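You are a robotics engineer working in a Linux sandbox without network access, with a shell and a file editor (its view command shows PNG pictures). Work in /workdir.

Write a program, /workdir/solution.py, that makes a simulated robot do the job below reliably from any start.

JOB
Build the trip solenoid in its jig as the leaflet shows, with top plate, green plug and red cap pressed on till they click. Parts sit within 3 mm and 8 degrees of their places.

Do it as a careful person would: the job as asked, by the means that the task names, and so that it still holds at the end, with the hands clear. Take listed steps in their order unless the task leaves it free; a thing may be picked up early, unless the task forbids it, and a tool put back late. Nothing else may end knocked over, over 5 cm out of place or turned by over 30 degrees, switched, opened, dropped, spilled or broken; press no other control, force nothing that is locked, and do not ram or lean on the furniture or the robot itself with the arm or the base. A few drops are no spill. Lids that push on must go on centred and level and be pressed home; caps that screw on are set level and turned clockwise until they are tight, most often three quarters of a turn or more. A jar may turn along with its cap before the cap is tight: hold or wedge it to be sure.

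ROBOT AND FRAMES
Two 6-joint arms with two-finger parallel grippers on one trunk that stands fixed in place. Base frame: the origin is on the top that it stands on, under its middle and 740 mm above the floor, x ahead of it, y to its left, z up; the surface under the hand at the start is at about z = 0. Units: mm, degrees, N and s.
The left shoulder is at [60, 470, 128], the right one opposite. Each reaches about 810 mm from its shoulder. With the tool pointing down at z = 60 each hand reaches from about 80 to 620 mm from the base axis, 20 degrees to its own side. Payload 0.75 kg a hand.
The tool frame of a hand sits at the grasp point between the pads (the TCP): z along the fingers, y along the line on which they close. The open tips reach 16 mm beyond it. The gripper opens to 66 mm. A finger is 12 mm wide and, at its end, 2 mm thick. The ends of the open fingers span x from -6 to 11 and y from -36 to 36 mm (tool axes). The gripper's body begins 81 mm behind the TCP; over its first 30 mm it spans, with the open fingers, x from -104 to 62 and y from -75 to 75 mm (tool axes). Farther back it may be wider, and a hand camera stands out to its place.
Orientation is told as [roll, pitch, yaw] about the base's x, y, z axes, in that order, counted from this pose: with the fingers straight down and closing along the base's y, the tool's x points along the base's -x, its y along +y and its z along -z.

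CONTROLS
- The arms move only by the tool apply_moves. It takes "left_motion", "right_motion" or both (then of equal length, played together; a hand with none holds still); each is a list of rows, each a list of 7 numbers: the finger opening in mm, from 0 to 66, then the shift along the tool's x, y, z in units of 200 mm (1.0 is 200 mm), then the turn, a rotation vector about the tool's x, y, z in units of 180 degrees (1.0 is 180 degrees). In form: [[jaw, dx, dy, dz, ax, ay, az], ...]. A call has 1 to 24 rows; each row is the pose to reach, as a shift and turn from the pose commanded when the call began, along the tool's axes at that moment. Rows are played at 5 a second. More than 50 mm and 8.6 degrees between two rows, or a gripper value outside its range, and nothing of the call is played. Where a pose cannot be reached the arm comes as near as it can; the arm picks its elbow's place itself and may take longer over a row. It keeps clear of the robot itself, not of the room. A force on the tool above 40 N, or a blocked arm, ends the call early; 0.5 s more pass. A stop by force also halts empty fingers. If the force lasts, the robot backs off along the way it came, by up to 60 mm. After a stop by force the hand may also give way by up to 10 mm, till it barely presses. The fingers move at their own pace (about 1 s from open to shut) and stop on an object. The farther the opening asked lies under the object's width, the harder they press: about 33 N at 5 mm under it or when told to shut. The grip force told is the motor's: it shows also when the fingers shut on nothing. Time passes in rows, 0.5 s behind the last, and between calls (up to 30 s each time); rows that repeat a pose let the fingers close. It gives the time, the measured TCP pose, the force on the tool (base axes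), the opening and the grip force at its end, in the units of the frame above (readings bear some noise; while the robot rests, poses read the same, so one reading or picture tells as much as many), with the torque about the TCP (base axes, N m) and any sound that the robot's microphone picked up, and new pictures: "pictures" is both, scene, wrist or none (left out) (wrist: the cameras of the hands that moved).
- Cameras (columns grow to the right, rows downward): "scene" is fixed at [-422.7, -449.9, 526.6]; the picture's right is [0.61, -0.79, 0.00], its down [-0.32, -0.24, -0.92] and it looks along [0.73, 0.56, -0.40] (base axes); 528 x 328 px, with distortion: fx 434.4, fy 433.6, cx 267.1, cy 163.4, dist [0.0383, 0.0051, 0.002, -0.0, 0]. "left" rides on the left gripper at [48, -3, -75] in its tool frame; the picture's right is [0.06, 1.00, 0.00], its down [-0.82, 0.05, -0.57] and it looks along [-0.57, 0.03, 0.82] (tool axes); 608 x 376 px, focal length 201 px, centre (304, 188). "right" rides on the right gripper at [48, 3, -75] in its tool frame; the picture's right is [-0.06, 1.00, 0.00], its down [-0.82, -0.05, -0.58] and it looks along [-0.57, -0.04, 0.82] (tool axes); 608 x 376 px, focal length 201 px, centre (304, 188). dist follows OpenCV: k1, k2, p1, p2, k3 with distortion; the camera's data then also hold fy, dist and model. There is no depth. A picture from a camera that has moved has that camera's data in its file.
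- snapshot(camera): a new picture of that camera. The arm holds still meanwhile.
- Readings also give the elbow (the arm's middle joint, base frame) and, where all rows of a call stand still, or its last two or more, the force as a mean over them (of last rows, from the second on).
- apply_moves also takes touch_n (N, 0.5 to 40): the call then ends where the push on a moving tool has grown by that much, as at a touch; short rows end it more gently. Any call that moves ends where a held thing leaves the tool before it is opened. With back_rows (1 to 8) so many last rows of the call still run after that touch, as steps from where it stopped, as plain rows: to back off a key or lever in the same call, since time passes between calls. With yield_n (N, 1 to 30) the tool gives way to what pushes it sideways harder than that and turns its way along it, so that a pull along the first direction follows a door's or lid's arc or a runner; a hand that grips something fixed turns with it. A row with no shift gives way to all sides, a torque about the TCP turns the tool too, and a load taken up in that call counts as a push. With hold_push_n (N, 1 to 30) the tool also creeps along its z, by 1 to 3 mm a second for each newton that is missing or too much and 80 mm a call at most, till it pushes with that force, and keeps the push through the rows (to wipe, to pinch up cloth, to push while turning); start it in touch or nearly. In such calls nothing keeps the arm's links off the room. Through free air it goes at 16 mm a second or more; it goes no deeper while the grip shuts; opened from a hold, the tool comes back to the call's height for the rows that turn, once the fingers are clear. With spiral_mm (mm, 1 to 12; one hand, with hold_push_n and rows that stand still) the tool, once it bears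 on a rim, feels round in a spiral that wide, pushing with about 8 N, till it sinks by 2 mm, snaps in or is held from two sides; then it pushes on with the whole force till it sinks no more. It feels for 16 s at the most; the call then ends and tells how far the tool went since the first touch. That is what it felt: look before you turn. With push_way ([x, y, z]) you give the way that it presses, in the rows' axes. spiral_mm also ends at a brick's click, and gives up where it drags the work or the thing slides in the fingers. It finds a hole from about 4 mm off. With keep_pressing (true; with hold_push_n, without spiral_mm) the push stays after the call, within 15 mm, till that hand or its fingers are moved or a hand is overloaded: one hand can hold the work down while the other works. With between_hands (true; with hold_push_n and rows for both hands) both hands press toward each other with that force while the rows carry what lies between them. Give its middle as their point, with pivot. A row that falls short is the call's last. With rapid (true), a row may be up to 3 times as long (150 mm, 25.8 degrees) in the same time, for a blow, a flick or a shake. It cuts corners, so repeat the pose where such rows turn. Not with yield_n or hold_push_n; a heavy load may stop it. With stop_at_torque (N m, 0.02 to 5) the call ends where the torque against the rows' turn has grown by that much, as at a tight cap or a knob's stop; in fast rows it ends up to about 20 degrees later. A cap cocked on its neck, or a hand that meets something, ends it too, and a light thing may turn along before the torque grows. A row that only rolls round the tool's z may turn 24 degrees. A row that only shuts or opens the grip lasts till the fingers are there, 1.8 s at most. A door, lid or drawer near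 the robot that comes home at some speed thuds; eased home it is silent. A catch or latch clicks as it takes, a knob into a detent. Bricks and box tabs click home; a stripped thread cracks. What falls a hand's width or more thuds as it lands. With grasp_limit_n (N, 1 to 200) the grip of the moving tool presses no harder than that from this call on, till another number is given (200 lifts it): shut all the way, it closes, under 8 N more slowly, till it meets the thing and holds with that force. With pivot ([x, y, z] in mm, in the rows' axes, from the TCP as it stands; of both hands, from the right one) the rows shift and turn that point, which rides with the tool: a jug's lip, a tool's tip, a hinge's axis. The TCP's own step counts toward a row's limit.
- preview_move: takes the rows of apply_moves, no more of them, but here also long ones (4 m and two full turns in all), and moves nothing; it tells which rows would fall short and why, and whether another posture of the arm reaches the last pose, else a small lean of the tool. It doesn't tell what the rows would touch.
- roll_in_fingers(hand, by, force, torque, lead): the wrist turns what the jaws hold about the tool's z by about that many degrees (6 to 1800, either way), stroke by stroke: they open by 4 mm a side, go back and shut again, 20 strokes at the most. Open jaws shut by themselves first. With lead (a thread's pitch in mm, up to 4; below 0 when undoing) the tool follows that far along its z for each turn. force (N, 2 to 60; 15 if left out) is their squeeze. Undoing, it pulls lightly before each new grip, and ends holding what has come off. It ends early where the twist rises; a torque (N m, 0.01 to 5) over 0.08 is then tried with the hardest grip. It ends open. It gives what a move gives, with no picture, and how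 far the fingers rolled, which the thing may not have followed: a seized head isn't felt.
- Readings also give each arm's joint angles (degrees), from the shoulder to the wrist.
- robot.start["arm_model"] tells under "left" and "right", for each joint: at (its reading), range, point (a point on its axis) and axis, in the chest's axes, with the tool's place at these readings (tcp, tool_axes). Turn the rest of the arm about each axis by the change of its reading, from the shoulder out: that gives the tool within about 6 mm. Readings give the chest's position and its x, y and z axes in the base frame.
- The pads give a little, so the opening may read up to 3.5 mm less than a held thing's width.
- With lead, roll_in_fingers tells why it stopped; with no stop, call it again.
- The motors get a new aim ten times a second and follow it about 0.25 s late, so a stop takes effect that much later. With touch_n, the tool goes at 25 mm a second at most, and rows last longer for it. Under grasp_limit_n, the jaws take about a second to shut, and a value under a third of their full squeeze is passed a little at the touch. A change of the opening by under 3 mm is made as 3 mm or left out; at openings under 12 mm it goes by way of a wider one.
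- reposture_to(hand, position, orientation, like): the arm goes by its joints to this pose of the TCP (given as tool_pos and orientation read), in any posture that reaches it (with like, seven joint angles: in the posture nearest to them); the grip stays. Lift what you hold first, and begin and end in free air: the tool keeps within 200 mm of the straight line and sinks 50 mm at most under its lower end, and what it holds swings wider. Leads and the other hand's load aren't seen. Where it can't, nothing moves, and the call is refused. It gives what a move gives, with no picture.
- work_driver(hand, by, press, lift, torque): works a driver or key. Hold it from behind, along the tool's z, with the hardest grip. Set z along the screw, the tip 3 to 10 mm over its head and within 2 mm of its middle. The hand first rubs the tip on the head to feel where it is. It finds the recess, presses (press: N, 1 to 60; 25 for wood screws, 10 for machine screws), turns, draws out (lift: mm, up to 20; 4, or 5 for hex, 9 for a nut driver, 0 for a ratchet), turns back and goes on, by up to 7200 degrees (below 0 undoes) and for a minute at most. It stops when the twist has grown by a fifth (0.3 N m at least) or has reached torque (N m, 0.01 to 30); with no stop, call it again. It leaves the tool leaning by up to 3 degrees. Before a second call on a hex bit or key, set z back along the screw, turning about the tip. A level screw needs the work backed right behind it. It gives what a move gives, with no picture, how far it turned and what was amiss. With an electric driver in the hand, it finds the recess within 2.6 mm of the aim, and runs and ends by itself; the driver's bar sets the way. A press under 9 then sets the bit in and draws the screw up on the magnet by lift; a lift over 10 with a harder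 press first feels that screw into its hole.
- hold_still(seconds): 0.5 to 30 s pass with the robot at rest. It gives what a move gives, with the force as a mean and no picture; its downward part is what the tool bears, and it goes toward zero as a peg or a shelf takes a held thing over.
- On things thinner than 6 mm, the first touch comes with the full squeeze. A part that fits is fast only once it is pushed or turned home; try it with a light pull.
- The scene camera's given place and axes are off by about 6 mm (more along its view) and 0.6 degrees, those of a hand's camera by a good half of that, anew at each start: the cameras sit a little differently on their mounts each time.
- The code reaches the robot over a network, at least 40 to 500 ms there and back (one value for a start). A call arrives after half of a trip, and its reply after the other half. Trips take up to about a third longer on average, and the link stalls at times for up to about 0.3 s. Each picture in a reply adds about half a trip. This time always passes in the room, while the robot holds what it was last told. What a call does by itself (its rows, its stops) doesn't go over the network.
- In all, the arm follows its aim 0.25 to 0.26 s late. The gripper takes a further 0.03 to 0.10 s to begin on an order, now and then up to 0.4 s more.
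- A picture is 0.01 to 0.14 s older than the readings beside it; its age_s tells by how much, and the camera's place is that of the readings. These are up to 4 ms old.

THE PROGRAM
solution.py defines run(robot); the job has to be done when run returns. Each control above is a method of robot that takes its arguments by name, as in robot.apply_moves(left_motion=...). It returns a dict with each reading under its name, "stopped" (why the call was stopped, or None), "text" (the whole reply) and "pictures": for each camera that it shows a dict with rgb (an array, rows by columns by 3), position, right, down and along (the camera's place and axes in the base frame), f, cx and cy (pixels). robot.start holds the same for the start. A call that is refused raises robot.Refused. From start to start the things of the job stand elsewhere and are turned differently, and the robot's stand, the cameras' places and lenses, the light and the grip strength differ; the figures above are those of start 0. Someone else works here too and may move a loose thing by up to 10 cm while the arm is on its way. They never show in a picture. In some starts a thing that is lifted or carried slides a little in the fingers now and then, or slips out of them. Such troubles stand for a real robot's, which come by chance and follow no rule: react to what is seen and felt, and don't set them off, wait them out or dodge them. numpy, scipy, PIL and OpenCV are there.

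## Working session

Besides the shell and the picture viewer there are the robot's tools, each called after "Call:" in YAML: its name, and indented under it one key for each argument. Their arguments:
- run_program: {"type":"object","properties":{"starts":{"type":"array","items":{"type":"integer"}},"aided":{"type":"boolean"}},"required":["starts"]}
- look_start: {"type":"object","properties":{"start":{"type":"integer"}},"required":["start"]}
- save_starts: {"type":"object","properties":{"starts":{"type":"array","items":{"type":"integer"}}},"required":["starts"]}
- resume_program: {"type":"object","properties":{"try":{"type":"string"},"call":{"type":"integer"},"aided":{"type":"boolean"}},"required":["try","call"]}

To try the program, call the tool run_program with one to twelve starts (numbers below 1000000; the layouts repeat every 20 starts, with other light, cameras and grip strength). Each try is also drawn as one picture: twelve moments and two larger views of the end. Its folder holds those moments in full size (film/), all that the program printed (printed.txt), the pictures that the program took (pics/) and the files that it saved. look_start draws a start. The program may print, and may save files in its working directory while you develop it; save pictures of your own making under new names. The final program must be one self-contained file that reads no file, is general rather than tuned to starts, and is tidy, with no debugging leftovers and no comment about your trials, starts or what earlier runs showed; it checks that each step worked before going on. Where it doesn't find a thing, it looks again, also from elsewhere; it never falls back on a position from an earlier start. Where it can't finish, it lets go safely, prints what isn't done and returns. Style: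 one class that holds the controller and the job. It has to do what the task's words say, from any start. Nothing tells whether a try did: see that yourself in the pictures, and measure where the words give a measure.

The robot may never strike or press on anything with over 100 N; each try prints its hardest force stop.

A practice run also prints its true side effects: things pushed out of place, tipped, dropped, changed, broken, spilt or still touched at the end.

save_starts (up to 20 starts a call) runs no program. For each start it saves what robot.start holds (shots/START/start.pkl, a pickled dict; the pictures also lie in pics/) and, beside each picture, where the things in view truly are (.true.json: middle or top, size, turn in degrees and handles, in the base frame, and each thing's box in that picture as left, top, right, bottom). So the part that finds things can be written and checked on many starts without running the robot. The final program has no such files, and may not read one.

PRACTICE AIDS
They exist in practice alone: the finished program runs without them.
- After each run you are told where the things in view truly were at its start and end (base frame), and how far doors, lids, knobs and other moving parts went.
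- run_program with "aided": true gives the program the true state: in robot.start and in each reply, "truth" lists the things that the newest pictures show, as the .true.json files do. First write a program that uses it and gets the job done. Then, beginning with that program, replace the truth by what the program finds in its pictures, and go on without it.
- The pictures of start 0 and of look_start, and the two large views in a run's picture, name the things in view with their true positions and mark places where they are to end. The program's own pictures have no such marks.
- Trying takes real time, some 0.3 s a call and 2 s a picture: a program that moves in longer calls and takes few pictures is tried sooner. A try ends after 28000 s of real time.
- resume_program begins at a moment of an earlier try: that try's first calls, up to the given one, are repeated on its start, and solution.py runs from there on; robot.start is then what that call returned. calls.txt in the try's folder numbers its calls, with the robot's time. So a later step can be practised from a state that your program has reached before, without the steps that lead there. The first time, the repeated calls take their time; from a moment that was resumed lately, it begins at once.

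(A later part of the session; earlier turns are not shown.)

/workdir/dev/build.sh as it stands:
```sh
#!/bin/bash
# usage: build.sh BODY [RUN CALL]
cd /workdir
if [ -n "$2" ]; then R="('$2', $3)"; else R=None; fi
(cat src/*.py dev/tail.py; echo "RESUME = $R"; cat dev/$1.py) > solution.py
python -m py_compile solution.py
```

```bash
cd /workdir && cat src/f_motion.py src/g_plan.py
```

```text
    # ------------------------------------------------------------- moving among the things

    def relief(self, but=(), extra=()):
        """Height maps of all that stands on the table, widened by a small, a middling and a large margin."""
        heights = np.zeros(MAP_SIZE, "f4")
        for item in solids([*self.scenery(*but), *extra]):
            cells = self.cells(item.corners)
            box = tuple(slice(low, high + 1) for low, high in zip(cells.min(1), cells.max(1)))
            x, y = (axis - origin for axis, origin in zip(np.ogrid[box], MAP_ORIGIN))
            a, b, c, d = item.planes.T[..., None, None] + 1e-9
            levels, upper = -(a * x + b * y + d) / c, c.ravel() > 0
            top = levels[upper].min(0)
            heights[box] = np.maximum(heights[box], top * (top > levels[~upper].max(0)))
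        return Record(**{name: cv2.dilate(heights, np.ones((2 * margin + 1,) * 2))
                         for name, margin in (("tight", 2), ("fair", 7), ("wide", 15))})

    @staticmethod
    def cells(points):
        return np.clip(points[..., :2].round() + MAP_ORIGIN, 0, MAP_SIZE - 1).astype(int).T

    def headroom(self, heights, points):
        return (points[:, 2] - heights[tuple(self.cells(points))]).min()

    def raised(self, arm, tool, rise):
        """The tool higher up, and drawn toward the middle of the arm's reach as far as needed."""
        inward = (arm.shoulder - tool[:3, 3]) * (1, 1, 0)
        inward *= np.sign(norm(inward) - 350) / norm(inward)
        choices = (pose(max(rise, 0) * Z + pull * inward) @ tool for pull in range(0, 160, 10))
        return next((choice for choice in choices if self.joints(arm, choice) is not None), tool)

    def travel(self, arm, goal, picture=False):
        """Takes the tool up, across and down to a pose, with the other arm out of the way."""
        self.make_room(arm)
        arm.parked = False
        return self.drive(arm, self.route(arm, goal), picture)

    def make_room(self, arm):
        for other in self.arms:
            if other is not arm and not other.parked:
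                self.park(other)

    def park(self, arm):
        self.drive(arm, self.route(arm, hand_pose((230, 400 * arm.side, 230))))
        arm.parked = True

    def route(self, arm, goal):
        heights = self.relief().wide
        points = np.vstack([HAND_POINTS, finger_points(max(arm.jaw, arm.width))])
        if arm.held:
            points = np.vstack([points, carry(arm.held.pose, corners_of(arm.held.part.shape))])
        if self.joints(arm, goal) is None:
            raise Setback(f"the {arm.name} arm cannot reach a pose")
        hub = hand_pose((230, 250 * arm.side, 150))
        for hubs, lowest in itertools.product(([], [hub]), (62, 92, 128, 170, 220)):
            stops = [self.raised(arm, tool, lowest - carry(tool, points)[:, 2].min())
                     for tool in (self.tool(arm), *hubs, goal)]
            legs, q = [], arm.q
            for stop in stops + [goal]:
                leg = self.straight(arm, q, stop) or [q]
                legs.append(leg if abs(leg[-1] - q).max() > 0.01 else [])
                q = leg[-1]
            if all(self.headroom(heights, carry(self.tool(arm, q), points)) > 12 for leg in legs[1:-1] for q in leg):
                return sum(legs, []) or [q]
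        raise Setback(f"the {arm.name} arm finds no clear way")

    def steer(self, arm, goal, point, level=False):
        """Joint readings that bring a point on the tool to its place in a goal pose close by.

        This is left to the wrist, whose joints run the most freely, and the height to the shoulder.
        """
        used, weights = [3, 4, 5] if level else [1, 3, 4, 5], np.array([1, 1, not level, 0.05, 0.05, 0.7])
        q = arm.q.copy()
        q[used] += np.linalg.lstsq(self.jacobian(arm, point)[:, used] * weights[:, None],
                                   gap(self.tool(arm), goal, point) * weights, rcond=0.02)[0]
        return q

    def settle(self, arm, goal, point, tolerance):
        """Brings a point that rides with the tool to its place in the goal pose."""
        for turn in range(5):
            error = gap(self.tool(arm), goal, point)
            if turn < 2 and (norm(error[:2]) > 4 or abs(error[2]) > 5 or norm(error[3:5]) > 1.4):
                self.slide(arm, goal)
            elif norm(error[:2]) > tolerance or abs(error[2]) > 1.5 or abs(error[5]) > 0.6:
                self.drive(arm, [self.steer(arm, goal, point, level=abs(error[2]) < 1.5)])
            else:
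                break

    def lean(self, arm, rest, point, force):
        """Pushes down this hard at a point that rides with the tool and is blocked at these joint readings.

        The shoulder's friction is met only by half, since it counts toward the force limit.
        """
        lead = np.degrees(self.jacobian(arm, point)[2]) / 1000 * -force / STIFFNESS
        aim = rest + arm.sag + lead + np.clip(lead, -arm.friction, arm.friction) * (1, 0.5, 1, 1, 1, 1)
        self.play(arm, [*np.linspace(arm.aim, aim, 4)[1:], aim, aim])

    def relax(self, arm):
        """Takes all push off the tool, without moving it."""
        self.play(arm, np.linspace(arm.aim, arm.q + arm.sag, 5)[1:])

    def look(self, arm):
        return self.shot(arm, self.ask(self.robot.snapshot, camera=arm.name))

    # ---------------------------------------------------------------------------- planning

    def strain(self, arm, tool, rise=0.0):
        """How awkward a tool pose is for the arm, also this much higher up; inf out of reach."""
        cost = 0.0
        for height in {0.0, rise}:
            q = self.joints(arm, pose(height * Z) @ tool)
            if q is None:
                return np.inf
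            slack = np.minimum(q - JOINT_RANGE[0], JOINT_RANGE[1] - q) / (20, 15, 16, 30, 25, 25)
            cost = max(cost, 4 * (np.maximum(1 - slack, 0) ** 2).sum() + (q[5] / 200) ** 2 + (q[3] / 120) ** 2)
        return cost

    def crowding(self, relief, tool, jaw, target):
        """How cramped a tool pose is, and how badly its camera sees the target; inf where it collides."""
        tips, hand = carry(tool, finger_points(jaw)), carry(tool, HAND_POINTS)
        if self.headroom(relief.tight, tips) < 0 or self.headroom(relief.fair, hand) < 7:
            return np.inf
        sight = np.linspace(target, carry(tool, (48, 0, -75)), 30)
        near = (tips[:, 2] < relief.fair[tuple(self.cells(tips))]).sum()
        return (np.sqrt(near) / 2 + 0.5 * (self.headroom(relief.wide, tips) < 0)
                + 1.0 * (self.headroom(relief.wide, hand) < 7) + 1.5 * (self.headroom(relief.tight, sight) < 0))

    def options(self, part, where, relief, grips, play, rise):
        """For each arm and grip that can hold the part at this pose: the cost, and the pose to go by."""
        found = {}
        for turn in np.arange(0, 360, 360 / (part.turns or 24)):
            twin = where @ pose(turn=turn * Z)
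            for index, grip in enumerate(grips):
                tool = twin @ grip.tool
                if tool[2, 2] < -0.58 and abs(tool[2, 1]) < 0.12:
                    crowding = self.crowding(relief, tool, grip.width + play, carry(twin, 6 * Z)) + 1 + tool[2, 2]
                    for number, arm in enumerate(self.arms * (crowding < np.inf).item()):
                        cost = crowding + self.strain(arm, tool, rise)
                        if cost < found.get((number, index), (np.inf,))[0]:
                            found[number, index] = (cost, twin)
        return found

    def free_spots(self, relief):
        """Places on the bare mat where a part can be set down on its way."""
        room = cv2.distanceTransform((relief.tight <= 0).astype("u1"), cv2.DIST_L2, 3)
        spots = []
        for anchor in ((190, 0), (290, 0), (240, 100), (240, -100), (290, 240), (290, -240)):
            places = grid(90, 90, 0, 10) + (*anchor, 0)
            free = room[tuple(self.cells(places))]
            best = (np.minimum(free, 70) - 0.3 * norm(places[:, :2] - anchor, axis=1)).argmax()
            if free[best] > 40:
                spots.append(places[best])
        return spots

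    def relief_ahead(self, part, cleared):
        """The relief with the parts before this one in their seats, and maybe cleared off the table."""
        earlier = list(itertools.takewhile(part.name.__ne__, PARTS))
        return self.relief([part.name] + earlier * cleared,
                           sum((placed(PARTS[name].shape, self.jig @ PARTS[name].seat) for name in earlier), []))

    def hemmed(self, part):
        """Whether a loose part could not be taken once its turn has come."""
        relief = self.relief_ahead(part, cleared=True)
        return not self.options(part, self.loose[part.name], relief, part.seating + part.moving, 14, 40)

    def plan(self, part, early=False):
        """The next move for a loose part, if there is one: into its seat, or to where the next move is easier."""
        relief, grips = self.relief_ahead(part, cleared=False), part.seating + part.moving
        taking = self.options(part, self.loose[part.name], self.relief([part.name]), grips, 14, 40)
        seating = self.options(part, self.jig @ part.seat, relief, part.seating, 8, part.hover + 4 - part.seat[2, 3])
        ends = [(key, cost, twin, True) for key, (cost, twin) in seating.items()]

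        def cheapest(options, ends):
            return min(((options[key][0] + cost, key, twin, seats) for key, cost, twin, seats in ends if key in options),
                       key=lambda choice: choice[0], default=(np.inf,))

        if early or cheapest(taking, ends)[0] > 5:
            rests = [-Z] if angle(self.loose[part.name][:3, 2], Z) < 30 else [-Z, X]
            stages = [self.options(part, pose(spot) @ rest, relief, grips, 14, 40) for spot in self.free_spots(relief)
                      for down in rests for rest in self.resting(part, down, 30)]
            aside = {}
            for stage in stages * 3:
                further = cheapest(stage, ends + list(aside.values()))[0] + 5
                for key, (cost, twin) in stage.items():
                    if cost + further < aside.get(key, (key, np.inf))[1]:
                        aside[key] = (key, cost + further, twin, False)
            ends = ends * (not early) + list(aside.values())
        cost, *choice = cheapest(taking, ends)
        if not choice:
            return None
        key, goal, seats = choice
        return Record(part=part, arm=self.arms[key[0]], grip=grips[key[1]], start=taking[key][1], goal=goal,
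                      seats=seats, cost=cost)

    def peer(self, target, yaws, pitch, standoff):
        """Takes a picture of a point, from one of these sides if that is handy."""
        relief, choices = self.relief(), []
        sides = [(0, yaw) for yaw in yaws] + [(5 if turn % 90 == 0 else 8, yaws[0] + turn) for turn in range(30, 360, 30)]
        for (extra, yaw), tilt, back in itertools.product(sides, (0, 12, 25), (0, 40, 90)):
            tool = hand_pose(target, yaw, pitch + tilt) @ pose((0.55 * (standoff + back), 0, -standoff - back))
            extra += tilt / 8 + back / 25 + self.crowding(relief, pose(-15 * Z) @ tool, OPEN, target + 9 * Z)
            choices += [(extra + self.strain(arm, tool, 20) + arm.parked, arm, tool) for arm in self.arms if not arm.held]
        cost, arm, tool = min(choices, key=lambda choice: choice[0])
        if cost == np.inf:
            raise Setback("no place is found to look from")
        arm.jaw = OPEN
        return self.travel(arm, tool, picture=True)
```

```bash
cd /workdir && cat src/h_handle.py src/i_job.py; cat dev/body_thumb.py; cat dev/sum.sh dev/tr.sh
```

```text
    # ---------------------------------------------------------------------- handling parts

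    def pick(self, move):
        """Takes a loose part with the planned grip and lifts it."""
        part, arm, grip, where = move.part, move.arm, move.grip, move.start
        arm.jaw = min(OPEN, grip.width + 14)
        tips, top = carry(where @ grip.tool, 16 * Z)[2], carry(where, corners_of(part.shape))[:, 2].max()
        shot = self.travel(arm, self.raised(arm, where @ grip.tool, max(top + 18, 62) - tips), picture=True)
        self.notice(shot, where[:3, 3])
        for slack, rise in ((12, top + 6 - tips), (4, 0), (1, None)):
            found = self.track(part, shot, where, slack, move.start[2, 3])
            if found.score < 0.2:
                raise Setback(f"the {part.name} is not where it was")
            where = found.pose
            if slack == 12 and part.turns and where[2, 2] > 0.9:
                self.check_turn(part, shot, where)
            if part.name == "plug" and move.seats and slack == 4 and not self.screws_show(self.view(shot), where):
                raise Setback("the plug's screws are not up")
            if rise is not None:
                shot = self.slide(arm, self.raised(arm, where @ grip.tool, rise), picture=True)
        self.settle(arm, where @ grip.tool, PADS, 0.7)
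        held = inv(self.tool(arm)) @ where
        held = pose(-carry(held @ grip.tool, PADS)[1] * Y) @ held
        arm.held = Record(part=part, pose=held, taken=held, width=grip.width, origin=move.start)
        del self.loose[part.name]
        self.check_hold(arm, self.grip(arm, max(grip.width - 9, 0), picture=True))
        arm.held.taken = arm.held.pose
        self.check_hold(arm, self.slide(arm, self.raised(arm, self.tool(arm), 35), picture=True))

    @staticmethod
    def holds(arm):
        return arm.held is not None and -4.8 < arm.width - arm.held.width < 2.5

    def check_hold(self, arm, shot):
        """Measures anew how the part lies between the fingers; gives the view from the tool and the fit."""
        held = arm.held
        if not self.holds(arm):
            raise Setback(f"the {held.part.name} is not in the hand")
        view = self.view(shot, placed(self.scenery(), inv(self.tool(arm))), np.eye(4))
        found = self.fit([view], held.part.shape, held.pose, (0.7, 0.3, 0.15, 0.8, 0.8, 1), PADS, held.taken)
        held.pose = found.pose
        return view, found

    def check_slide(self, arm, shot):
        """Measures the hold, and allows for the part having slid down or tipped in it."""
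        held, (view, found) = arm.held, self.check_hold(arm, shot)
        drops = np.outer(np.arange(-2, 7.5, 0.5), -self.tool(arm)[2, :3] * (1, 0, 1))
        turns = [ORIGIN, *np.kron([[-2], [-1], [1], [2]], [3.5 * Y, 3 * Z])[:8 * (held.part.turns > 0)]]
        guesses = [nudged(held.pose, np.r_[ORIGIN, turn], PADS) for turn in turns]
        slid = self.fit([view], held.part.shape, self.search([view], held.part.shape, guesses, drops)[1],
                        (0.4, 0.3, 0.7, 0.8, 1.5 if held.part.turns else 0.8, 1), PADS)
        change = gap(found.pose, slid.pose)
        if (slid.support - found.support > max(0.08, 0.28 * (1 - found.support))
                and (norm(change[:3]) > 1 or norm(change[3:]) > 1.5)):
            held.pose = held.taken = slid.pose

    def foot(self, arm):
        return carry(self.tool(arm), arm.held.pose[:3, 3])

    def descend(self, arm, goal):
        """Lowers the held part by a few millimetres, chiefly by the shoulder; tells how far it stays above the goal."""
        path = np.linspace(arm.q, self.steer(arm, goal @ inv(arm.held.pose), arm.held.pose[:3, 3]), 7)
        self.drive(arm, path[1:], free=False)
        return self.foot(arm)[2] - goal[2, 3]

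    def touch_down(self, arm, goal):
        """Lowers the held part toward a pose, and on past it, until it rests on something."""
        if not any(self.descend(arm, pose(-depth * Z) @ goal) > 4.5 for depth in np.arange(4.5, 50, 3)):
            raise Setback(f"the {arm.held.part.name} meets no ground")

    def disown(self, arm):
        """Notes where the part was when it left the hand."""
        self.lost[arm.held.part.name], arm.held = self.tool(arm) @ arm.held.pose, None

    def let_go(self, arm, play):
        """Opens the fingers a little and draws them up."""
        self.relax(arm)
        self.grip(arm, min(OPEN, arm.held.width + play))
        self.disown(arm)
        return self.slide(arm, self.raised(arm, self.tool(arm), 40), picture=True, free=False)

    def set_down(self, arm, goal):
        part, held = arm.held.part, arm.held
        shot = self.travel(arm, self.raised(arm, goal @ inv(held.pose), 55), picture=True)
        self.check_hold(arm, shot)
        self.notice(shot, goal[:3, 3], placed(part.shape, self.tool(arm) @ held.pose))
        self.slide(arm, pose(12 * Z) @ goal @ inv(held.pose))
        self.settle(arm, pose(5 * Z) @ goal @ inv(held.pose), held.pose[:3, 3], 2)
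        self.touch_down(arm, goal)
        where = pose((self.foot(arm) - goal[:3, 3]) * (1, 1, 0)) @ goal
        if self.track(part, self.let_go(arm, 14), where, 6).score < 0.2:
            raise Setback(f"the {part.name} did not stay where it was put")
        self.loose[part.name] = where

    # --------------------------------------------------------------------------- inserting

    def sight_seat(self, shot, blockers, guess):
        """The jig's pose as told by the yoke, which has some play on its base; None if it is not seen well.

        The jig is taken to be level, since the calibrated arm knows its tilt better than a picture does.
        """
        jig = self.sight_jig(shot, blockers, guess)
        if jig is None:
            return None
        middle = carry(jig, 30 * Z)
        jig = self.fit([self.view(shot, blockers)], self.assembly(), pose(middle - 30 * Z, turn_of(jig) * Z),
                       (5, 5, 5, 0.03, 0.03, 1.2), middle, reaches=(2, 2, 1.5, 1.5)).pose
        return self.fit([self.view(shot, blockers + placed(BASE, jig))], self.assembly(YOKE), jig,
                        (0.5, 0.5, 0.02, 0.01, 0.01, 0.5), jig[:3, 3], reaches=(2, 1.5, 1.5)).pose

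    def aim(self, arm, shot, seat):
        """Measures the held part and its seat in one picture; tells whether the seat was seen."""
        self.check_slide(arm, shot)
        jig = self.sight_seat(shot, placed(arm.held.part.shape, self.tool(arm) @ arm.held.pose), seat.jig)
        seat.jig = seat.jig if jig is None else pose(seat.rise * Z) @ jig
        return jig is not None

    @staticmethod
    def above(seat, height, offset=ORIGIN):
        """The pose of a part on the way to its seat, with its foot at this height in the jig."""
        return seat.jig @ pose(offset + (height - seat.pose[2, 3]) * Z) @ seat.pose

    def height(self, arm, seat):
        """How high the held part's foot is in the jig. A part that has clicked is home."""
        return seat.pose[2, 3] if self.clicked else carry(inv(seat.jig), self.foot(arm))[2]

    def poise(self, arm, goal, tolerance):
        self.settle(arm, goal @ inv(arm.held.pose), arm.held.pose[:3, 3], tolerance)

    def back_off(self, arm, goal):
        """Draws the held part up from what it rests on, then brings it to a pose."""
        rise = goal[2, 3] - self.foot(arm)[2]
        if rise > 1.5:
            self.drive(arm, [self.steer(arm, pose(rise * Z) @ self.tool(arm), arm.held.pose[:3, 3])], free=False)
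        self.poise(arm, goal, 0.6)

    def feel(self, arm, seat, gate):
        """Rests the held part on the rim beside its opening, to learn its height.

        A small error is put down to the jig's height, the rest to the part's distance from the camera.
        """
        held, aside = arm.held, carry(inv(seat.jig), self.tool(arm)[:3, 1] + seat.jig[:3, 3]) * (5.5, 5.5, 0)
        self.poise(arm, self.above(seat, gate + 5, aside), 1)
        self.touch_down(arm, self.above(seat, gate, aside))
        error = self.height(arm, seat) - gate
        if abs(error) > 7:
            raise Setback(f"the {held.part.name} is not held as it seems")
        seat.rise = np.clip(0.6 * error, -1, 1)
        seat.jig = pose(seat.rise * Z) @ seat.jig
        sight = carry(held.pose, corners_of(held.part.shape).mean(0)) - arm.mount[:3, 3]
        shift = pose(sight * (error - seat.rise) / -(self.tool(arm)[2, :3] @ sight))
        held.pose, held.taken = shift @ held.pose, shift @ held.taken
        self.back_off(arm, self.above(seat, gate + 3.5))

    def thread(self, arm, seat, gate):
        """Dabs the held part round an opening at this height until it goes in."""
        inside = gate - min(3, 0.55 * (gate - seat.pose[2, 3]))
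        if self.height(arm, seat) < inside:
            return
        for count, offset in enumerate(PECKS):
            self.back_off(arm, self.above(seat, gate + 3, offset))
            if count % 3 == 0:
                self.aim(arm, self.look(arm), seat)
                self.poise(arm, self.above(seat, gate + 3, offset), 0.6)
            for depth in (5, 8):
                self.descend(arm, self.above(seat, gate - depth, offset))
                if self.height(arm, seat) < inside:
                    return
                if self.height(arm, seat) > gate - 0.8:
                    break
        raise Setback(f"the {arm.held.part.name} does not go in")

    def feed(self, arm, seat, goal):
        """Lowers the held part to this height in short steps, and frees it where it catches."""
        for _ in range(16):
            height = self.height(arm, seat)
            if height < goal + 3.5:
                return
            step = max(goal, height - 9)
            self.slide(arm, self.above(seat, step) @ inv(arm.held.pose), 3, free=False)
            if self.height(arm, seat) > step + 3.5 and self.descend(arm, self.above(seat, step - 2)) > 5:
                self.thread(arm, seat, self.height(arm, seat))
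        raise Setback(f"the {arm.held.part.name} sticks on its way")

    def press(self, arm, seat):
        """Sets the part on its seat. If it has to click, pushes ever harder until it does or the fingers slide."""
        part, floor = arm.held.part, seat.pose[2, 3]
        if not self.clicked:
            self.touch_down(arm, self.above(seat, floor))
        rest, height = arm.q, self.height(arm, seat)
        if height > floor + 2.5 + 2 * part.clicks:
            raise Setback(f"the {part.name} does not go home")
        for force in range(10, 38, 3) if part.clicks else ():
            if self.clicked or (part.name in FREE_TOPS and self.height(arm, seat) < height - 4):
                break
            self.lean(arm, rest, arm.held.pose[:3, 3], force)

    def shift_to_top(self, arm, seat):
        """Lets go of a part that stands on its catch, and shuts the fingers over the middle of its top.

        From here on the part counts as riding just under the fingertips.
        """
        held = arm.held
        self.relax(arm)
        self.grip(arm, held.width + 8)
        tips = carry(inv(held.pose), finger_points(0))
        tip = tips[tips[:, 2] < tips[:, 2].min() + 1].mean(0)
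        held.pose = held.pose @ pose(tip - corners_of(held.part.shape)[:, 2].max() * Z)
        self.back_off(arm, self.above(seat, seat.pose[2, 3] + 9))
        self.grip(arm, 0)
        self.poise(arm, self.above(seat, seat.pose[2, 3] + 5), 0.6)

    def work_home(self, arm, seat):
        """Takes the held part down through its openings and onto its seat."""
        for gate in arm.held.part.gates:
            self.feed(arm, seat, gate + 3)
            self.thread(arm, seat, gate)
        self.feed(arm, seat, seat.pose[2, 3] + 1)
        self.press(arm, seat)

    @staticmethod
    def insist(step, arm, seat):
        """Makes a step, and makes it again if the force limit has stopped it."""
        for _ in range(4):
            with suppress(Overload):
                return step(arm, seat)
        raise Setback(f"the {arm.held.part.name} meets too much force")

    def insert(self, arm, goal):
        part, seat = arm.held.part, Record(jig=self.jig, pose=inv(self.jig) @ goal, rise=0.0)
        hover = self.above(seat, part.hover, part.seat[:3, 3] * (0.2, 0.2, 0))
        if not self.aim(arm, self.travel(arm, hover @ inv(arm.held.pose), picture=True), seat):
            raise Setback("the jig is not seen well")
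        if part.felt:
            self.feel(arm, seat, part.gates[0])
        else:
            self.poise(arm, self.above(seat, part.gates[0] + 4), 1.5)
        self.insist(self.work_home, arm, seat)
        if part.name in FREE_TOPS and not self.clicked:
            self.shift_to_top(arm, seat)
            self.insist(self.press, arm, seat)
        if part.clicks:
            if not self.clicked:
                raise Setback(f"the {part.name} does not click")
            self.seated[part.name] = part.seat
        shot = self.let_go(arm, 8)
        if not part.clicks and self.find_in_jig(part, shot, [part.seat[2, 3]]) is None:
            raise Setback(f"the {part.name} is not seen in its seat")
        self.seated[part.name] = part.seat

    # ----------------------------------------------------------------------------- the job

    def sweep(self, arm, height):
        """Pictures of this arm's half of the table."""
        self.make_room(arm)
        self.park(arm)
        arm.jaw = OPEN
        shots = [self.slide(arm, hand_pose((230, arm.side * y, height), arm.side * yaw, pitch), 35, picture=True)
                 for y, pitch, yaw in ((360, 25, 0), (360, 0, 0), (360, -25, 0), (130, -25, 0), (130, 0, 0),
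                                       (130, 25, 0), (130, 0, -60), (200, -20, -90))]
        arm.parked = False
        return shots

    def survey(self):
        for arm in self.arms:
            self.slide(arm, hand_pose((230, self.tool(arm)[1, 3], 240)), 35)
            self.park(arm)
        shots = []
        for arm in self.arms:
            own = self.sweep(arm, 220)
            self.calibrate_mount(arm, own[:3])
            if not self.find_jig(arm, own) and not self.find_jig(arm, self.sweep(arm, 290)):
                raise Unfinished("the jig is not found")
            shots += own
        self.find_leaflet(shots)
        for name in ("coil", "plate", "plug", "cap", "core", "plunger", "spring"):
            for _, where in self.candidates(PARTS[name], shots, PARTS[name].rests[:1])[:1]:
                self.loose[name] = where
        return True

    def put_back(self, arm):
        """Lifts a hand from its work, and sets what it still holds down where it was taken."""
        self.relax(arm)
        if arm.held and arm.held.part.clicks and self.clicked:
            self.seated[arm.held.part.name] = arm.held.part.seat
            self.let_go(arm, 8)
        self.grip(arm, arm.jaw)
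        if arm.held and not self.holds(arm):
            self.disown(arm)
        self.slide(arm, self.raised(arm, self.tool(arm), 30), 5, free=False)
        if arm.held:
            self.set_down(arm, arm.held.origin)

    def put_down(self, arm):
        """Lowers what a hand holds till it rests on something, and lets go of it there."""
        if arm.held:
            with suppress(Setback):
                for _ in range(25):
                    if self.descend(arm, pose(-9 * Z) @ self.tool(arm) @ arm.held.pose) > 5:
                        break
            self.let_go(arm, 14)

    def recover(self):
        """After a setback: frees the hands, and doubts the place of the part that was being handled."""
        for arm in self.arms:
            if not arm.parked:
                self.put_back(arm)
        if self.subject in self.loose:
            self.lost[self.subject] = self.loose.pop(self.subject)

    def advance(self, part, early=False):
        """Makes one move for a part, or for a neighbour that is in its way; tells if none is needed.

        Before its turn, a part is only moved from a place where it would be hemmed in later.
        """
        self.subject, self.clicked = part.name, False
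        if part.name not in self.loose and part.name not in self.seated:
            self.seek(part)
        if part.name in self.seated or (early and not self.hemmed(part)):
            return True
        self.calibrate_joints()
        gaps = {name: norm(gap(where, self.loose[part.name])[:2]) for name, where in self.loose.items()}
        moves = (self.plan(PARTS[name], early or name != part.name) for name in sorted(gaps, key=gaps.get) if gaps[name] < 110)
        move = next(filter(None, moves), None)
        if move is None:
            raise Setback(f"no way is found to take the {part.name} where it lies")
        self.subject = move.part.name
        self.pick(move)
        self.clicked = False
        (self.insert if move.seats else self.set_down)(move.arm, move.goal)
        return False

    def persist(self, step, *arguments, tries=16):
        """Repeats a step until it tells that it is through, and recovers from each setback."""
        troubled = False
        for _ in range(tries):
            try:
                if troubled:
                    self.recover()
                troubled = False
                if step(*arguments):
                    return
            except Setback as trouble:
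                print(f"Trying again: {trouble}")
                troubled = True
        raise Unfinished("too many tries have failed")

    def install(self, part):
        if part.name in self.loose and self.loose[part.name][2, 2] < 0.9:
            self.lost[part.name] = self.loose.pop(part.name)
        self.persist(self.advance, part)

    def build(self):
        try:
            if self.jig is None:
                self.persist(self.survey, tries=3)
                for part in PARTS.values():
                    with suppress(Unfinished):
                        self.persist(self.advance, part, True, tries=5)
            for part in PARTS.values():
                self.install(part)
            print("The solenoid is built.")
        except Unfinished as trouble:
            print(f"Not done, as {trouble}. Still to be put in: {', '.join(name for name in PARTS if name not in self.seated)}.")
        finally:
            for arm, step in itertools.product(self.arms, (self.put_back, self.put_down, self.park)):
                if not arm.parked:
                    with suppress(Setback):
                        step(arm)
_lean = SolenoidBuilder.lean
def lean(self, arm, rest, point, force):
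    if arm.jaw > 0 and arm.held.part.name == 'plug': return
    _lean(self, arm, rest, point, force)
SolenoidBuilder.lean = lean
def body(j):
    j.install(PARTS['plug'])
#!/bin/bash
for r in /workdir/runs/$1_start*; do echo -n "${r##*_start}: "; awk '/THREAD/{printf "%s%s:%s ", substr($3,1,4), $4, $NF} /lean [0-9]/{f=$3} /heard: snap/{s=1} /let_go/{if(s) printf "<%s@%s> ", $3, f; s=0; f=""} /advance SETBACK/{printf "!SB "}' $r/trace.txt | cut -c1-230; echo; done | grep -v '^$'
#!/bin/bash
# tr.sh RUN FROM TO [pattern] [exclude]
awk -v a=$2 -v b=$3 '{n=substr($1,2)+0} n>=a && n<=b' /workdir/runs/$1/trace.txt | grep -E "${4:-.}" | grep -vE "${5:-settle|travel|jig \[|stops so far: [0-9]+, the hardest at [0-9]+ N$}" | sed -E 's/np.float64\(([^)]*)\)/\1/g; s/ +/ /g; s/\.0([],])/\1/g; s/\[ /[/g' | cut -c1-${W:-170}
```

```bash
cd /workdir && cp -r src dev/src_ctx7 && grep -E "STATE|EXAMINE|SETBACK" runs/029_start0/trace.txt runs/029_start2/trace.txt | cut -c1-260; dev/build.sh body1 029_start0 47 && echo ok
```

```text
runs/029_start0/trace.txt:[23] STATE core 23 t 67.8
runs/029_start0/trace.txt:[47] STATE spring 47 t 130.7
runs/029_start0/trace.txt:[63]  advance SETBACK the spring is not where it was
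runs/029_start0/trace.txt:[67]   EXAMINE spring [190.    -0.07   0.  ] -> None [] truth@67 [267.0, 28.0, 8.0] z[0.0, 16.0] tilt0 yaw-5.0
runs/029_start0/trace.txt:[71]   EXAMINE spring [266.77  25.21   0.  ] -> [272.16  32.41   6.8 ] up [-0.76 -0.65 -0.  ] [(0.7, 0), (0.69, 180), (0.64, 177), (0.63, 12), (0.62, 90)] truth@71 [267.0, 28.0, 8.0] z[0.0, 16.0] tilt0 yaw-5.0
runs/029_start0/trace.txt:[202]   thread SETBACK the spring does not go in
runs/029_start0/trace.txt:[202]  advance SETBACK the spring does not go in
runs/029_start0/trace.txt:[214]   EXAMINE spring [310.61 258.93   0.  ] -> [319.91 253.33   6.8 ] up [-0.74  0.68 -0.  ] [(0.6, 0), (0.58, 175), (0.52, 4), (0.52, 165), (0.5, 177)] truth@214 [314.0, 258.0, 7.0] z[-3.0, 16.0] tilt90 yaw-135.0
runs/029_start0/trace.txt:[266] STATE coil 266 t 585.2
runs/029_start0/trace.txt:[301] STATE plunger 301 t 652.6
runs/029_start0/trace.txt:[342] STATE plate 342 t 745.3
runs/029_start0/trace.txt:[419] STATE plug 419 t 896.7
runs/029_start0/trace.txt:[421]   EXAMINE plug [328.51 -66.8    6.5 ] -> [342.96 -67.96   6.5 ] up [-0.58 -0.82 -0.  ] [(0.82, 0), (0.77, 177), (0.75, 180), (0.75, 180), (0.66, 87)] truth@421 [338.0, -73.0, 7.0] z[0.0, 13.0] tilt90 yaw-34.0
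runs/029_start0/trace.txt:[476] STATE cap 476 t 1039.1
runs/029_start2/trace.txt:[23] STATE core 23 t 67.4
runs/029_start2/trace.txt:[45] STATE spring 45 t 120.7
runs/029_start2/trace.txt:[66] STATE coil 66 t 164.3
runs/029_start2/trace.txt:[69]  advance SETBACK the coil is not where it was
runs/029_start2/trace.txt:[73]   EXAMINE coil [153.9  150.49   0.05] -> None [] truth@73 [86.0, 228.0, 24.0] z[0.0, 48.0] tilt0 yaw-84.0
runs/029_start2/trace.txt:[76]   EXAMINE coil [ 93.11 230.3   48.05] -> [ 90.29 234.37  48.07] up [-0.  0. -1.] [(0.58, 0), (0.57, 0), (0.57, 0), (0.56, 0), (0.56, 0)] truth@76 [86.0, 228.0, 24.0] z[0.0, 48.0] tilt0 yaw-84.0
runs/029_start2/trace.txt:[81]   check_hold SETBACK the coil is not in the hand
runs/029_start2/trace.txt:[81]  advance SETBACK the coil is not in the hand
runs/029_start2/trace.txt:[87]   EXAMINE coil [ 89.82 230.6   48.05] -> [ 90.95 234.37  48.07] up [-0.  0. -1.] [(0.55, 0), (0.55, 0), (0.55, 0), (0.52, 0), (0.52, 0)] truth@87 [86.0, 228.0, 24.0] z[0.0, 48.0] tilt0 yaw-83.0
runs/029_start2/trace.txt:[93]   check_hold SETBACK the coil is not in the hand
runs/029_start2/trace.txt:[93]  advance SETBACK the coil is not in the hand
runs/029_start2/trace.txt:[99]   EXAMINE coil [ 89.77 220.8   48.05] -> [ 94.5  224.19  48.07] up [-0.  0. -1.] [(0.6, 0), (0.6, 0), (0.59, 0), (0.56, 0), (0.56, 0)] truth@99 [90.0, 218.0, 24.0] z[0.0, 48.0] tilt0 yaw-86.0
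runs/029_start2/trace.txt:[105]   check_hold SETBACK the coil is not in the hand
runs/029_start2/trace.txt:[105]  advance SETBACK the coil is not in the hand
runs/029_start2/trace.txt:[111]   EXAMINE coil [ 94.51 233.8   48.05] -> [ 96.58 237.49  48.07] up [-0.  0. -1.] [(0.55, 0), (0.55, 0), (0.55, 0), (0.53, 0), (0.53, 0)] truth@111 [92.0, 231.0, 24.0] z[0.0, 48.0] tilt0 yaw-83.0
runs/029_start2/trace.txt:[116]   check_hold SETBACK the coil is not in the hand
runs/029_start2/trace.txt:[116]  advance SETBACK the coil is not in the hand
runs/029_start2/trace.txt:[122]   EXAMINE coil [ 94.6  222.39   0.05] -> [ 98.6  227.17  48.06] up [-0.  0. -1.] [(0.61, 0), (0.61, 0), (0.61, 0), (0.57, 0), (0.57, 0)] truth@122 [94.0, 221.0, 24.0] z[0.0, 48.0] tilt0 yaw-85.0
runs/029_start2/trace.txt:[128]   check_hold SETBACK the coil is not in the hand
runs/029_start2/trace.txt:[128]  advance SETBACK the coil is not in the hand
runs/029_start2/trace.txt:[134]   EXAMINE coil [ 95.72 223.51  48.05] -> [ 99.5  226.93   0.07] up [ 0. -0.  1.] [(0.72, 0), (0.57, 180), (0.56, 180), (0.56, 180), (0.53, 180)] truth@134 [95.0, 221.0, 24.0] z[0.0, 48.0] tilt0 yaw-85.0
runs/029_start2/trace.txt:[170] STATE plunger 170 t 455.7
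runs/029_start2/trace.txt:[195] STATE plate 195 t 504.6
runs/029_start2/trace.txt:[231] STATE plug 231 t 571.8
runs/029_start2/trace.txt:[233]   EXAMINE plug [  70.58 -125.29    6.5 ] -> [  54.72 -142.56    6.5 ] up [0.78 0.62 0.  ] [(0.82, 0), (0.81, 0), (0.81, 0), (0.81, 1), (0.8, 0)] truth@233 [69.0, -135.0, 7.0] z[0.0, 13.0] tilt90 yaw129.0
runs/029_start2/trace.txt:[276] STATE cap 276 t 679.9
ok
```

Call:
resume_program:
  try: "029_start0"
  call: 47
  aided: true

```text
start 0: the program ran to its end; ended at 829 s after 304 calls; force stops 0; side effects: none; picture: runs/030_start0/film.png
truly, at the start (base frame, mm): iron core middle [272.0, 44.0, 16.0], turned -66.0 degrees; return spring middle [360.0, -120.0, 8.0], turned -20.0 degrees; solenoid coil middle [215.0, 229.0, 24.0], turned 73.0 degrees; solenoid plunger middle [143.0, -105.0, 24.0], turned 98.0 degrees; top plate middle [342.0, -270.0, 8.0], turned 27.0 degrees; terminal plug middle [338.0, -73.0, 7.0], turned -34.0 degrees; striker cap middle [209.0, -145.0, 9.0], turned 147.0 degrees; solenoid yoke middle [342.0, 50.0, 41.0], turned -90.0 degrees; leaflet middle [604.0, 113.0, 133.0], turned -105.0 degrees
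truly, at the end (base frame, mm): solenoid coil middle [342.0, 49.0, 40.0], turned -89.0 degrees; top plate middle [350.0, 50.0, 73.0], turned 90.0 degrees; terminal plug middle [320.0, 49.0, 43.0], turned 91.0 degrees; striker cap middle [351.0, 50.0, 99.0], turned 162.0 degrees; solenoid yoke middle [342.0, 50.0, 41.0], turned -90.0 degrees
Trying again: the spring is not where it was
The solenoid is built.
calls 351 t 829.1 cpu 25 seated ['core', 'spring', 'coil', 'plunger', 'plate', 'plug', 'cap']
```

```bash
cd /workdir && grep -E "STATE|EXAMINE|SETBACK" runs/030_start0/trace.txt | cut -c1-300; dev/sum.sh 030; dev/build.sh body1 029_start2 66
```

```text
[47] STATE spring 47 t 130.7
[63]  advance SETBACK the spring is not where it was
[67]   EXAMINE spring [190.98   1.22   0.  ] -> None [] truth@67 [267.0, 28.0, 8.0] z[0.0, 16.0] tilt0 yaw-2.0
[73]   EXAMINE spring [267.47  25.27   0.  ] -> [265.8   26.47   0.  ] up [0. 0. 1.] [{1: 0.66, 0: 0.64}, {1: 0.35, 0: 0.63}] truth@73 [267.0, 28.0, 8.0] z[0.0, 16.0] tilt0 yaw-2.0
[97] STATE coil 97 t 270.4
[132] STATE plunger 132 t 339.2
[168] STATE plate 168 t 424.9
[247] STATE plug 247 t 579.1
[249]   EXAMINE plug [328.51 -66.8    6.5 ] -> [343.47 -67.13   6.5 ] up [-0.58 -0.82  0.  ] [{0: 0.28, 2: 0.34, 1: 0.74}] truth@249 [338.0, -73.0, 7.0] z[0.0, 13.0] tilt90 yaw-34.0
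[305] STATE cap 305 t 723.6
0: !SB spri42:3 coil73:2 coil52:8 coil36:6 plun64:3 plat100:4 plat92:2 plat73:35 <plate@22> plug40:2 <plug@13> cap100:2 <cap@16> 
```

Call:
resume_program:
  try: "029_start2"
  call: 66
  aided: true

```text
start 2: the program ran to its end; ended at 559 s after 177 calls; force stops 0; side effects: none; picture: runs/031_start2/film.png
truly, at the start (base frame, mm): iron core middle [110.0, 66.0, 16.0], turned -39.0 degrees; return spring middle [201.0, -65.0, 8.0], turned 69.0 degrees; solenoid coil middle [150.0, 153.0, 24.0], turned -83.0 degrees; solenoid plunger middle [130.0, -40.0, 24.0], turned 27.0 degrees; top plate middle [174.0, -142.0, 8.0], turned -160.0 degrees; terminal plug middle [69.0, -135.0, 7.0], turned 129.0 degrees; striker cap middle [279.0, -60.0, 9.0], turned -19.0 degrees; leaflet middle [443.0, 58.0, 133.0], turned -85.0 degrees; solenoid yoke middle [192.0, 50.0, 41.0], turned -90.0 degrees
truly, at the end (base frame, mm): solenoid coil middle [191.0, 49.0, 40.0], turned -89.0 degrees; solenoid plunger middle [200.0, 49.0, 76.0], turned 45.0 degrees; top plate middle [200.0, 50.0, 73.0], turned -90.0 degrees; terminal plug middle [169.0, 49.0, 43.0], turned -90.0 degrees; striker cap middle [200.0, 49.0, 99.0], turned -3.0 degrees; solenoid yoke middle [192.0, 50.0, 41.0], turned -90.0 degrees; leaflet middle [443.0, 58.0, 133.0], turned -85.0 degrees
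Trying again: the coil is not where it was
The solenoid is built.
calls 243 t 559.1 cpu 20 seated ['core', 'spring', 'coil', 'plunger', 'plate', 'plug', 'cap']
```

```bash
cd /workdir && grep -E "STATE|EXAMINE|SETBACK" runs/031_start2/trace.txt | cut -c1-300; dev/sum.sh 031; W=200 dev/tr.sh 030_start0 168 247
```

```text
[66] STATE coil 66 t 164.3
[69]  advance SETBACK the coil is not where it was
[73]   EXAMINE coil [153.9  150.49   0.05] -> None [] truth@73 [86.0, 228.0, 24.0] z[0.0, 48.0] tilt0 yaw-84.0
[79]   EXAMINE coil [ 93.76 227.55  48.05] -> [ 89.   232.49   0.08] up [0. 0. 1.] [{1: 0.21, 0: 0.78, 2: 0.71}, {0: 0.8, 2: 0.7}] truth@79 [86.0, 228.0, 24.0] z[0.0, 48.0] tilt0 yaw-84.0
[107] STATE plunger 107 t 271.2
[131] STATE plate 131 t 317.6
[164] STATE plug 164 t 382.8
[167]   EXAMINE plug [  70.58 -125.29    6.5 ] -> [  54.42 -142.83    6.5 ] up [0.78 0.62 0.  ] [{0: 0.27, 2: 0.33, 1: 0.74}, {0: 0.28, 2: 0.3, 1: 0.78}] truth@167 [69.0, -135.0, 7.0] z[0.0, 13.0] tilt90 yaw129.0
[209] STATE cap 209 t 490.5
2: !SB coil73:5 coil52:3 coil36:3 plun64:5 plat100:3 plat92:6 plat73:6 <plate@19> plug40:2 <plug@10> cap100:2 <cap@10> 
[168] let_go plunger truth@168 [351, 48, 76] z[52, 100] tilt0 yaw113.0
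[168] INJIG plunger [-0.02 -0.37 0.02 0.13 0.27 0. ] [0.82] truth@168 [351, 48, 76] z[52, 100] tilt0 yaw113.0
[168] STATE plate 168 t 424.9
[168] CALIB [351.51 47.97] [0.82 -0.28 0.62 -2.41 -1.02 -1.22] [-0.63 0.05 0.95 -0.47 0.5 -1.44] 15
[168] PLAN plate right [190. 0. 0.05] cost 7.0 tilt 0
[170] track plate [338.74 -272.35 -3.59] moved [1.24 -4.99 -3.64 -3.38] score 0.93 sup 0.98/316 truth@170 [342, -270, 8] z[0, 16] tilt0 yaw27.0
[171] track plate [338.08 -272.71 -3.44] moved [-0.65 -0.36 0.15 -0.11] score 0.93 sup 0.99/317 truth@171 [342, -270, 8] z[0, 16] tilt0 yaw27.0
[172] track plate [337.93 -272.78 -3.49] moved [-0.15 -0.07 -0.05 0.1 ] score 0.89 sup 0.97/300 truth@172 [342, -270, 8] z[0, 16] tilt0 yaw27.0
[176] hold w25.4 [1.56 -0.08 26.01] axis [0.09 0.41] d [0.12 0.03 0.06 -0.04 0.13 0.18] sup 0.97/271 truth@176 [342, -269, 8] z[0, 16] tilt0 yaw27.0
[177] hold w25.4 [1.56 -0.07 26.06] axis [0.13 0.36] d [-0. 0. 0.05 -0.05 -0.04 0.08] sup 0.93/271 truth@177 [342, -269, 39] z[31, 47] tilt1 yaw27.0
[178] hold w25.4 [1.42 -0.05 26.09] axis [0.17 0.34] d [-0.14 0.03 0.03 -0.02 -0.04 -0.04] sup 0.90/270 truth@178 [190, -3, 58] z[49, 67] tilt2 yaw91.0
[181] descend 4.6 to -4.5 short 3.5 xy [0.64 1.66 0.02 0.02 0.07] F [1.4 1.8 -1.2]
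[182] descend -1.0 to -7.5 short 6.4 xy [0.7 1.98 -0.18 0.12 0.07] F [0.6 0.5 -0.4]
[185] let_go plate truth@185 [191, 2, 8] z[0, 16] tilt0 yaw91.0
[185] track plate [191.15 2.69 -0.95] moved [0.45 0.71 -1. 0.16] score 0.91 sup 0.97/317 truth@185 [191, 2, 8] z[0, 16] tilt0 yaw91.0
[185] CALIB [351.51 47.97] [0.82 -0.28 0.62 -2.41 -1.02 -1.22] [-0.63 0.05 0.95 -0.47 0.5 -1.44] 15
[185] PLAN plate left seats cost 2.0 tilt 0
[187] track plate [191.97 -0.43 0.4 ] moved [1.27 -2.4 0.35 0.64] score 0.91 sup 0.95/308 truth@187 [191, 2, 8] z[0, 16] tilt0 yaw91.0
[188] track plate [192.04 -0.03 0.16] moved [0.07 0.39 -0.24 0.07] score 0.91 sup 0.98/298 truth@188 [191, 2, 8] z[0, 16] tilt0 yaw91.0
[189] track plate [191.8 0.06 0.35] moved [-0.25 0.1 0.19 -0.03] score 0.88 sup 0.96/286 truth@189 [191, 2, 8] z[0, 16] tilt0 yaw91.0
[192] hold w25.4 [1.34 -0.19 26.11] axis [0.14 0.55] d [0.12 -0.14 0.01 0.35 0.22 -0.03] sup 0.93/269 truth@192 [191, 2, 8] z[0, 16] tilt0 yaw91.0
[193] hold w25.4 [1.33 -0.11 26.17] axis [-0.02 0.67] d [-0.01 0.08 0.05 0.11 0.17 -0.05] sup 0.94/270 truth@193 [190, 1, 40] z[32, 49] tilt0 yaw90.0
[194] hold w25.4 [1.35 -0.06 26.12] axis [0.09 0.84] d [0.02 0.04 -0.04 0.18 -0.12 0.13] sup 0.90/269 truth@194 [349, 49, 118] z[109, 126] tilt0 yaw90.0
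[198] hold w25.4 [1.4 -0.12 26.08] axis [-0.07 0.64] d [0.05 -0.06 -0.05 -0.2 0.17 -0.23] sup 0.91/270 truth@198 [350, 48, 112] z[103, 120] tilt1 yaw90.0
[199] descend 103.1 to 95.0 short -0.4 xy [-0.15 -0.27 1.2 0.39 0.12] F [2.2 -3.7 -2.4]
[199] THREAD plate 100 at 94.6 calls 4
[200] hold w25.4 [1.39 -0.16 26.12] axis [0.01 0.45] d [-0.01 -0.04 0.04 -0.19 -0.08 0. ] sup 0.91/270 truth@200 [351, 48, 103] z[94, 111] tilt1 yaw90.0
[201] descend 94.6 to 87.2 short 1.6 xy [0.54 -0.58 1.54 0.24 -0.04] F [7. -9. 0.1]
[201] THREAD plate 92 at 88.6 calls 2
[203] feed 76 at 76.6 calls 2 [1.37 -1.06 -0.16 -0.03 0.07] F [7.3 -8.7 0.6]
[207] hold w25.4 [1.37 -0.18 26.11] axis [-0.09 0.57] d [-0.02 -0.02 -0.01 0.12 0.09 0.08] sup 0.92/249 truth@207 [351, 48, 85] z[77, 93] tilt0 yaw90.0
[210] descend 76.6 to 68.3 short 4.4 xy [0.87 -0.85 0.04 0.44 0.02] F [2.1 -3.7 -2.7]
[214] descend 75.5 to 68.3 short 4.0 xy [0.71 -0.44 0.08 0.58 0.12] F [-3.1 5.9 -5.5]
[215] descend 72.2 to 65.3 short 6.7 xy [0.53 -0.29 0.2 0.76 0.01] F [-0.6 -0.8 -0.8]
[220] descend 77.4 to 68.3 short 2.9 xy [0.52 -0.14 0.36 1.07 0.01] F [4.7 -8.4 0.3]
[221] descend 71.1 to 65.3 short 5.9 xy [0.52 -0.14 0.36 1.07 0.01] F [-0.1 0.1 -1.5]
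[225] hold w25.4 [1.32 -0.09 26.13] axis [0.02 0.67] d [-0.05 0.09 0.02 0.11 -0.11 0.01] sup 0.91/249 truth@225 [351, 48, 85] z[76, 93] tilt1 yaw90.0
[226] descend 76.4 to 68.4 short 3.3 xy [0.19 0.35 -0.01 1.09 0.06] F [-2.6 5. -4. ]
[227] descend 71.7 to 65.4 short 6.2 xy [0.59 0.15 -0.01 1.09 0.06] F [-3.5 4.7 -3.6]
[232] descend 77.3 to 68.4 short 2.8 xy [-0.14 -0.6 0.22 1.1 -0.05] F [4.5 -5.7 -0.8]
[233] descend 71.2 to 65.4 short 5.7 xy [-0.18 -0.53 0.39 1.2 -0.06] F [-1.7 1.5 -3.4]
[237] descend 75.1 to 68.4 short 2.4 xy [0.78 0.23 0.38 1.42 -0.06] F [-3.6 4.6 -5.3]
[238] descend 70.8 to 65.4 short 1.8 xy [0.38 0.98 0.72 1.84 0.05] F [-3.7 7. -7. ]
[238] THREAD plate 73 at 66.8 calls 35
[239] descend 67.2 to 60.9 short 5.5 xy [-0.26 -0.11 0.64 1.79 -0.04] F [2.6 -3.2 0.7]
[240] lean 10 moved [-0.3 0.47 -0.52] F [-0.9 -0.4 8.5] w 25.4
[241] lean 13 moved [0.2 0.1 -0.3] F [-1.6 2.3 10.8] w 25.4
[242] lean 16 moved [-0. 0.1 -0.1] F [1. -1.4 17.2] w 25.4
[243] lean 19 moved [-0.14 0.07 0.01] F [0.7 -0.8 19.7] w 25.4
[244] TEXT heard: snap
[244] lean 22 moved [-0.37 0.12 -1.78] F [6.4 -8.7 22.3] w 25.4
[247] let_go plate truth@247 [350, 50, 73] z[65, 81] tilt0 yaw90.0
[247] STATE plug 247 t 579.1
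```

```bash
cd /workdir && dev/build.sh body1 && echo ok
```

```text
ok
```

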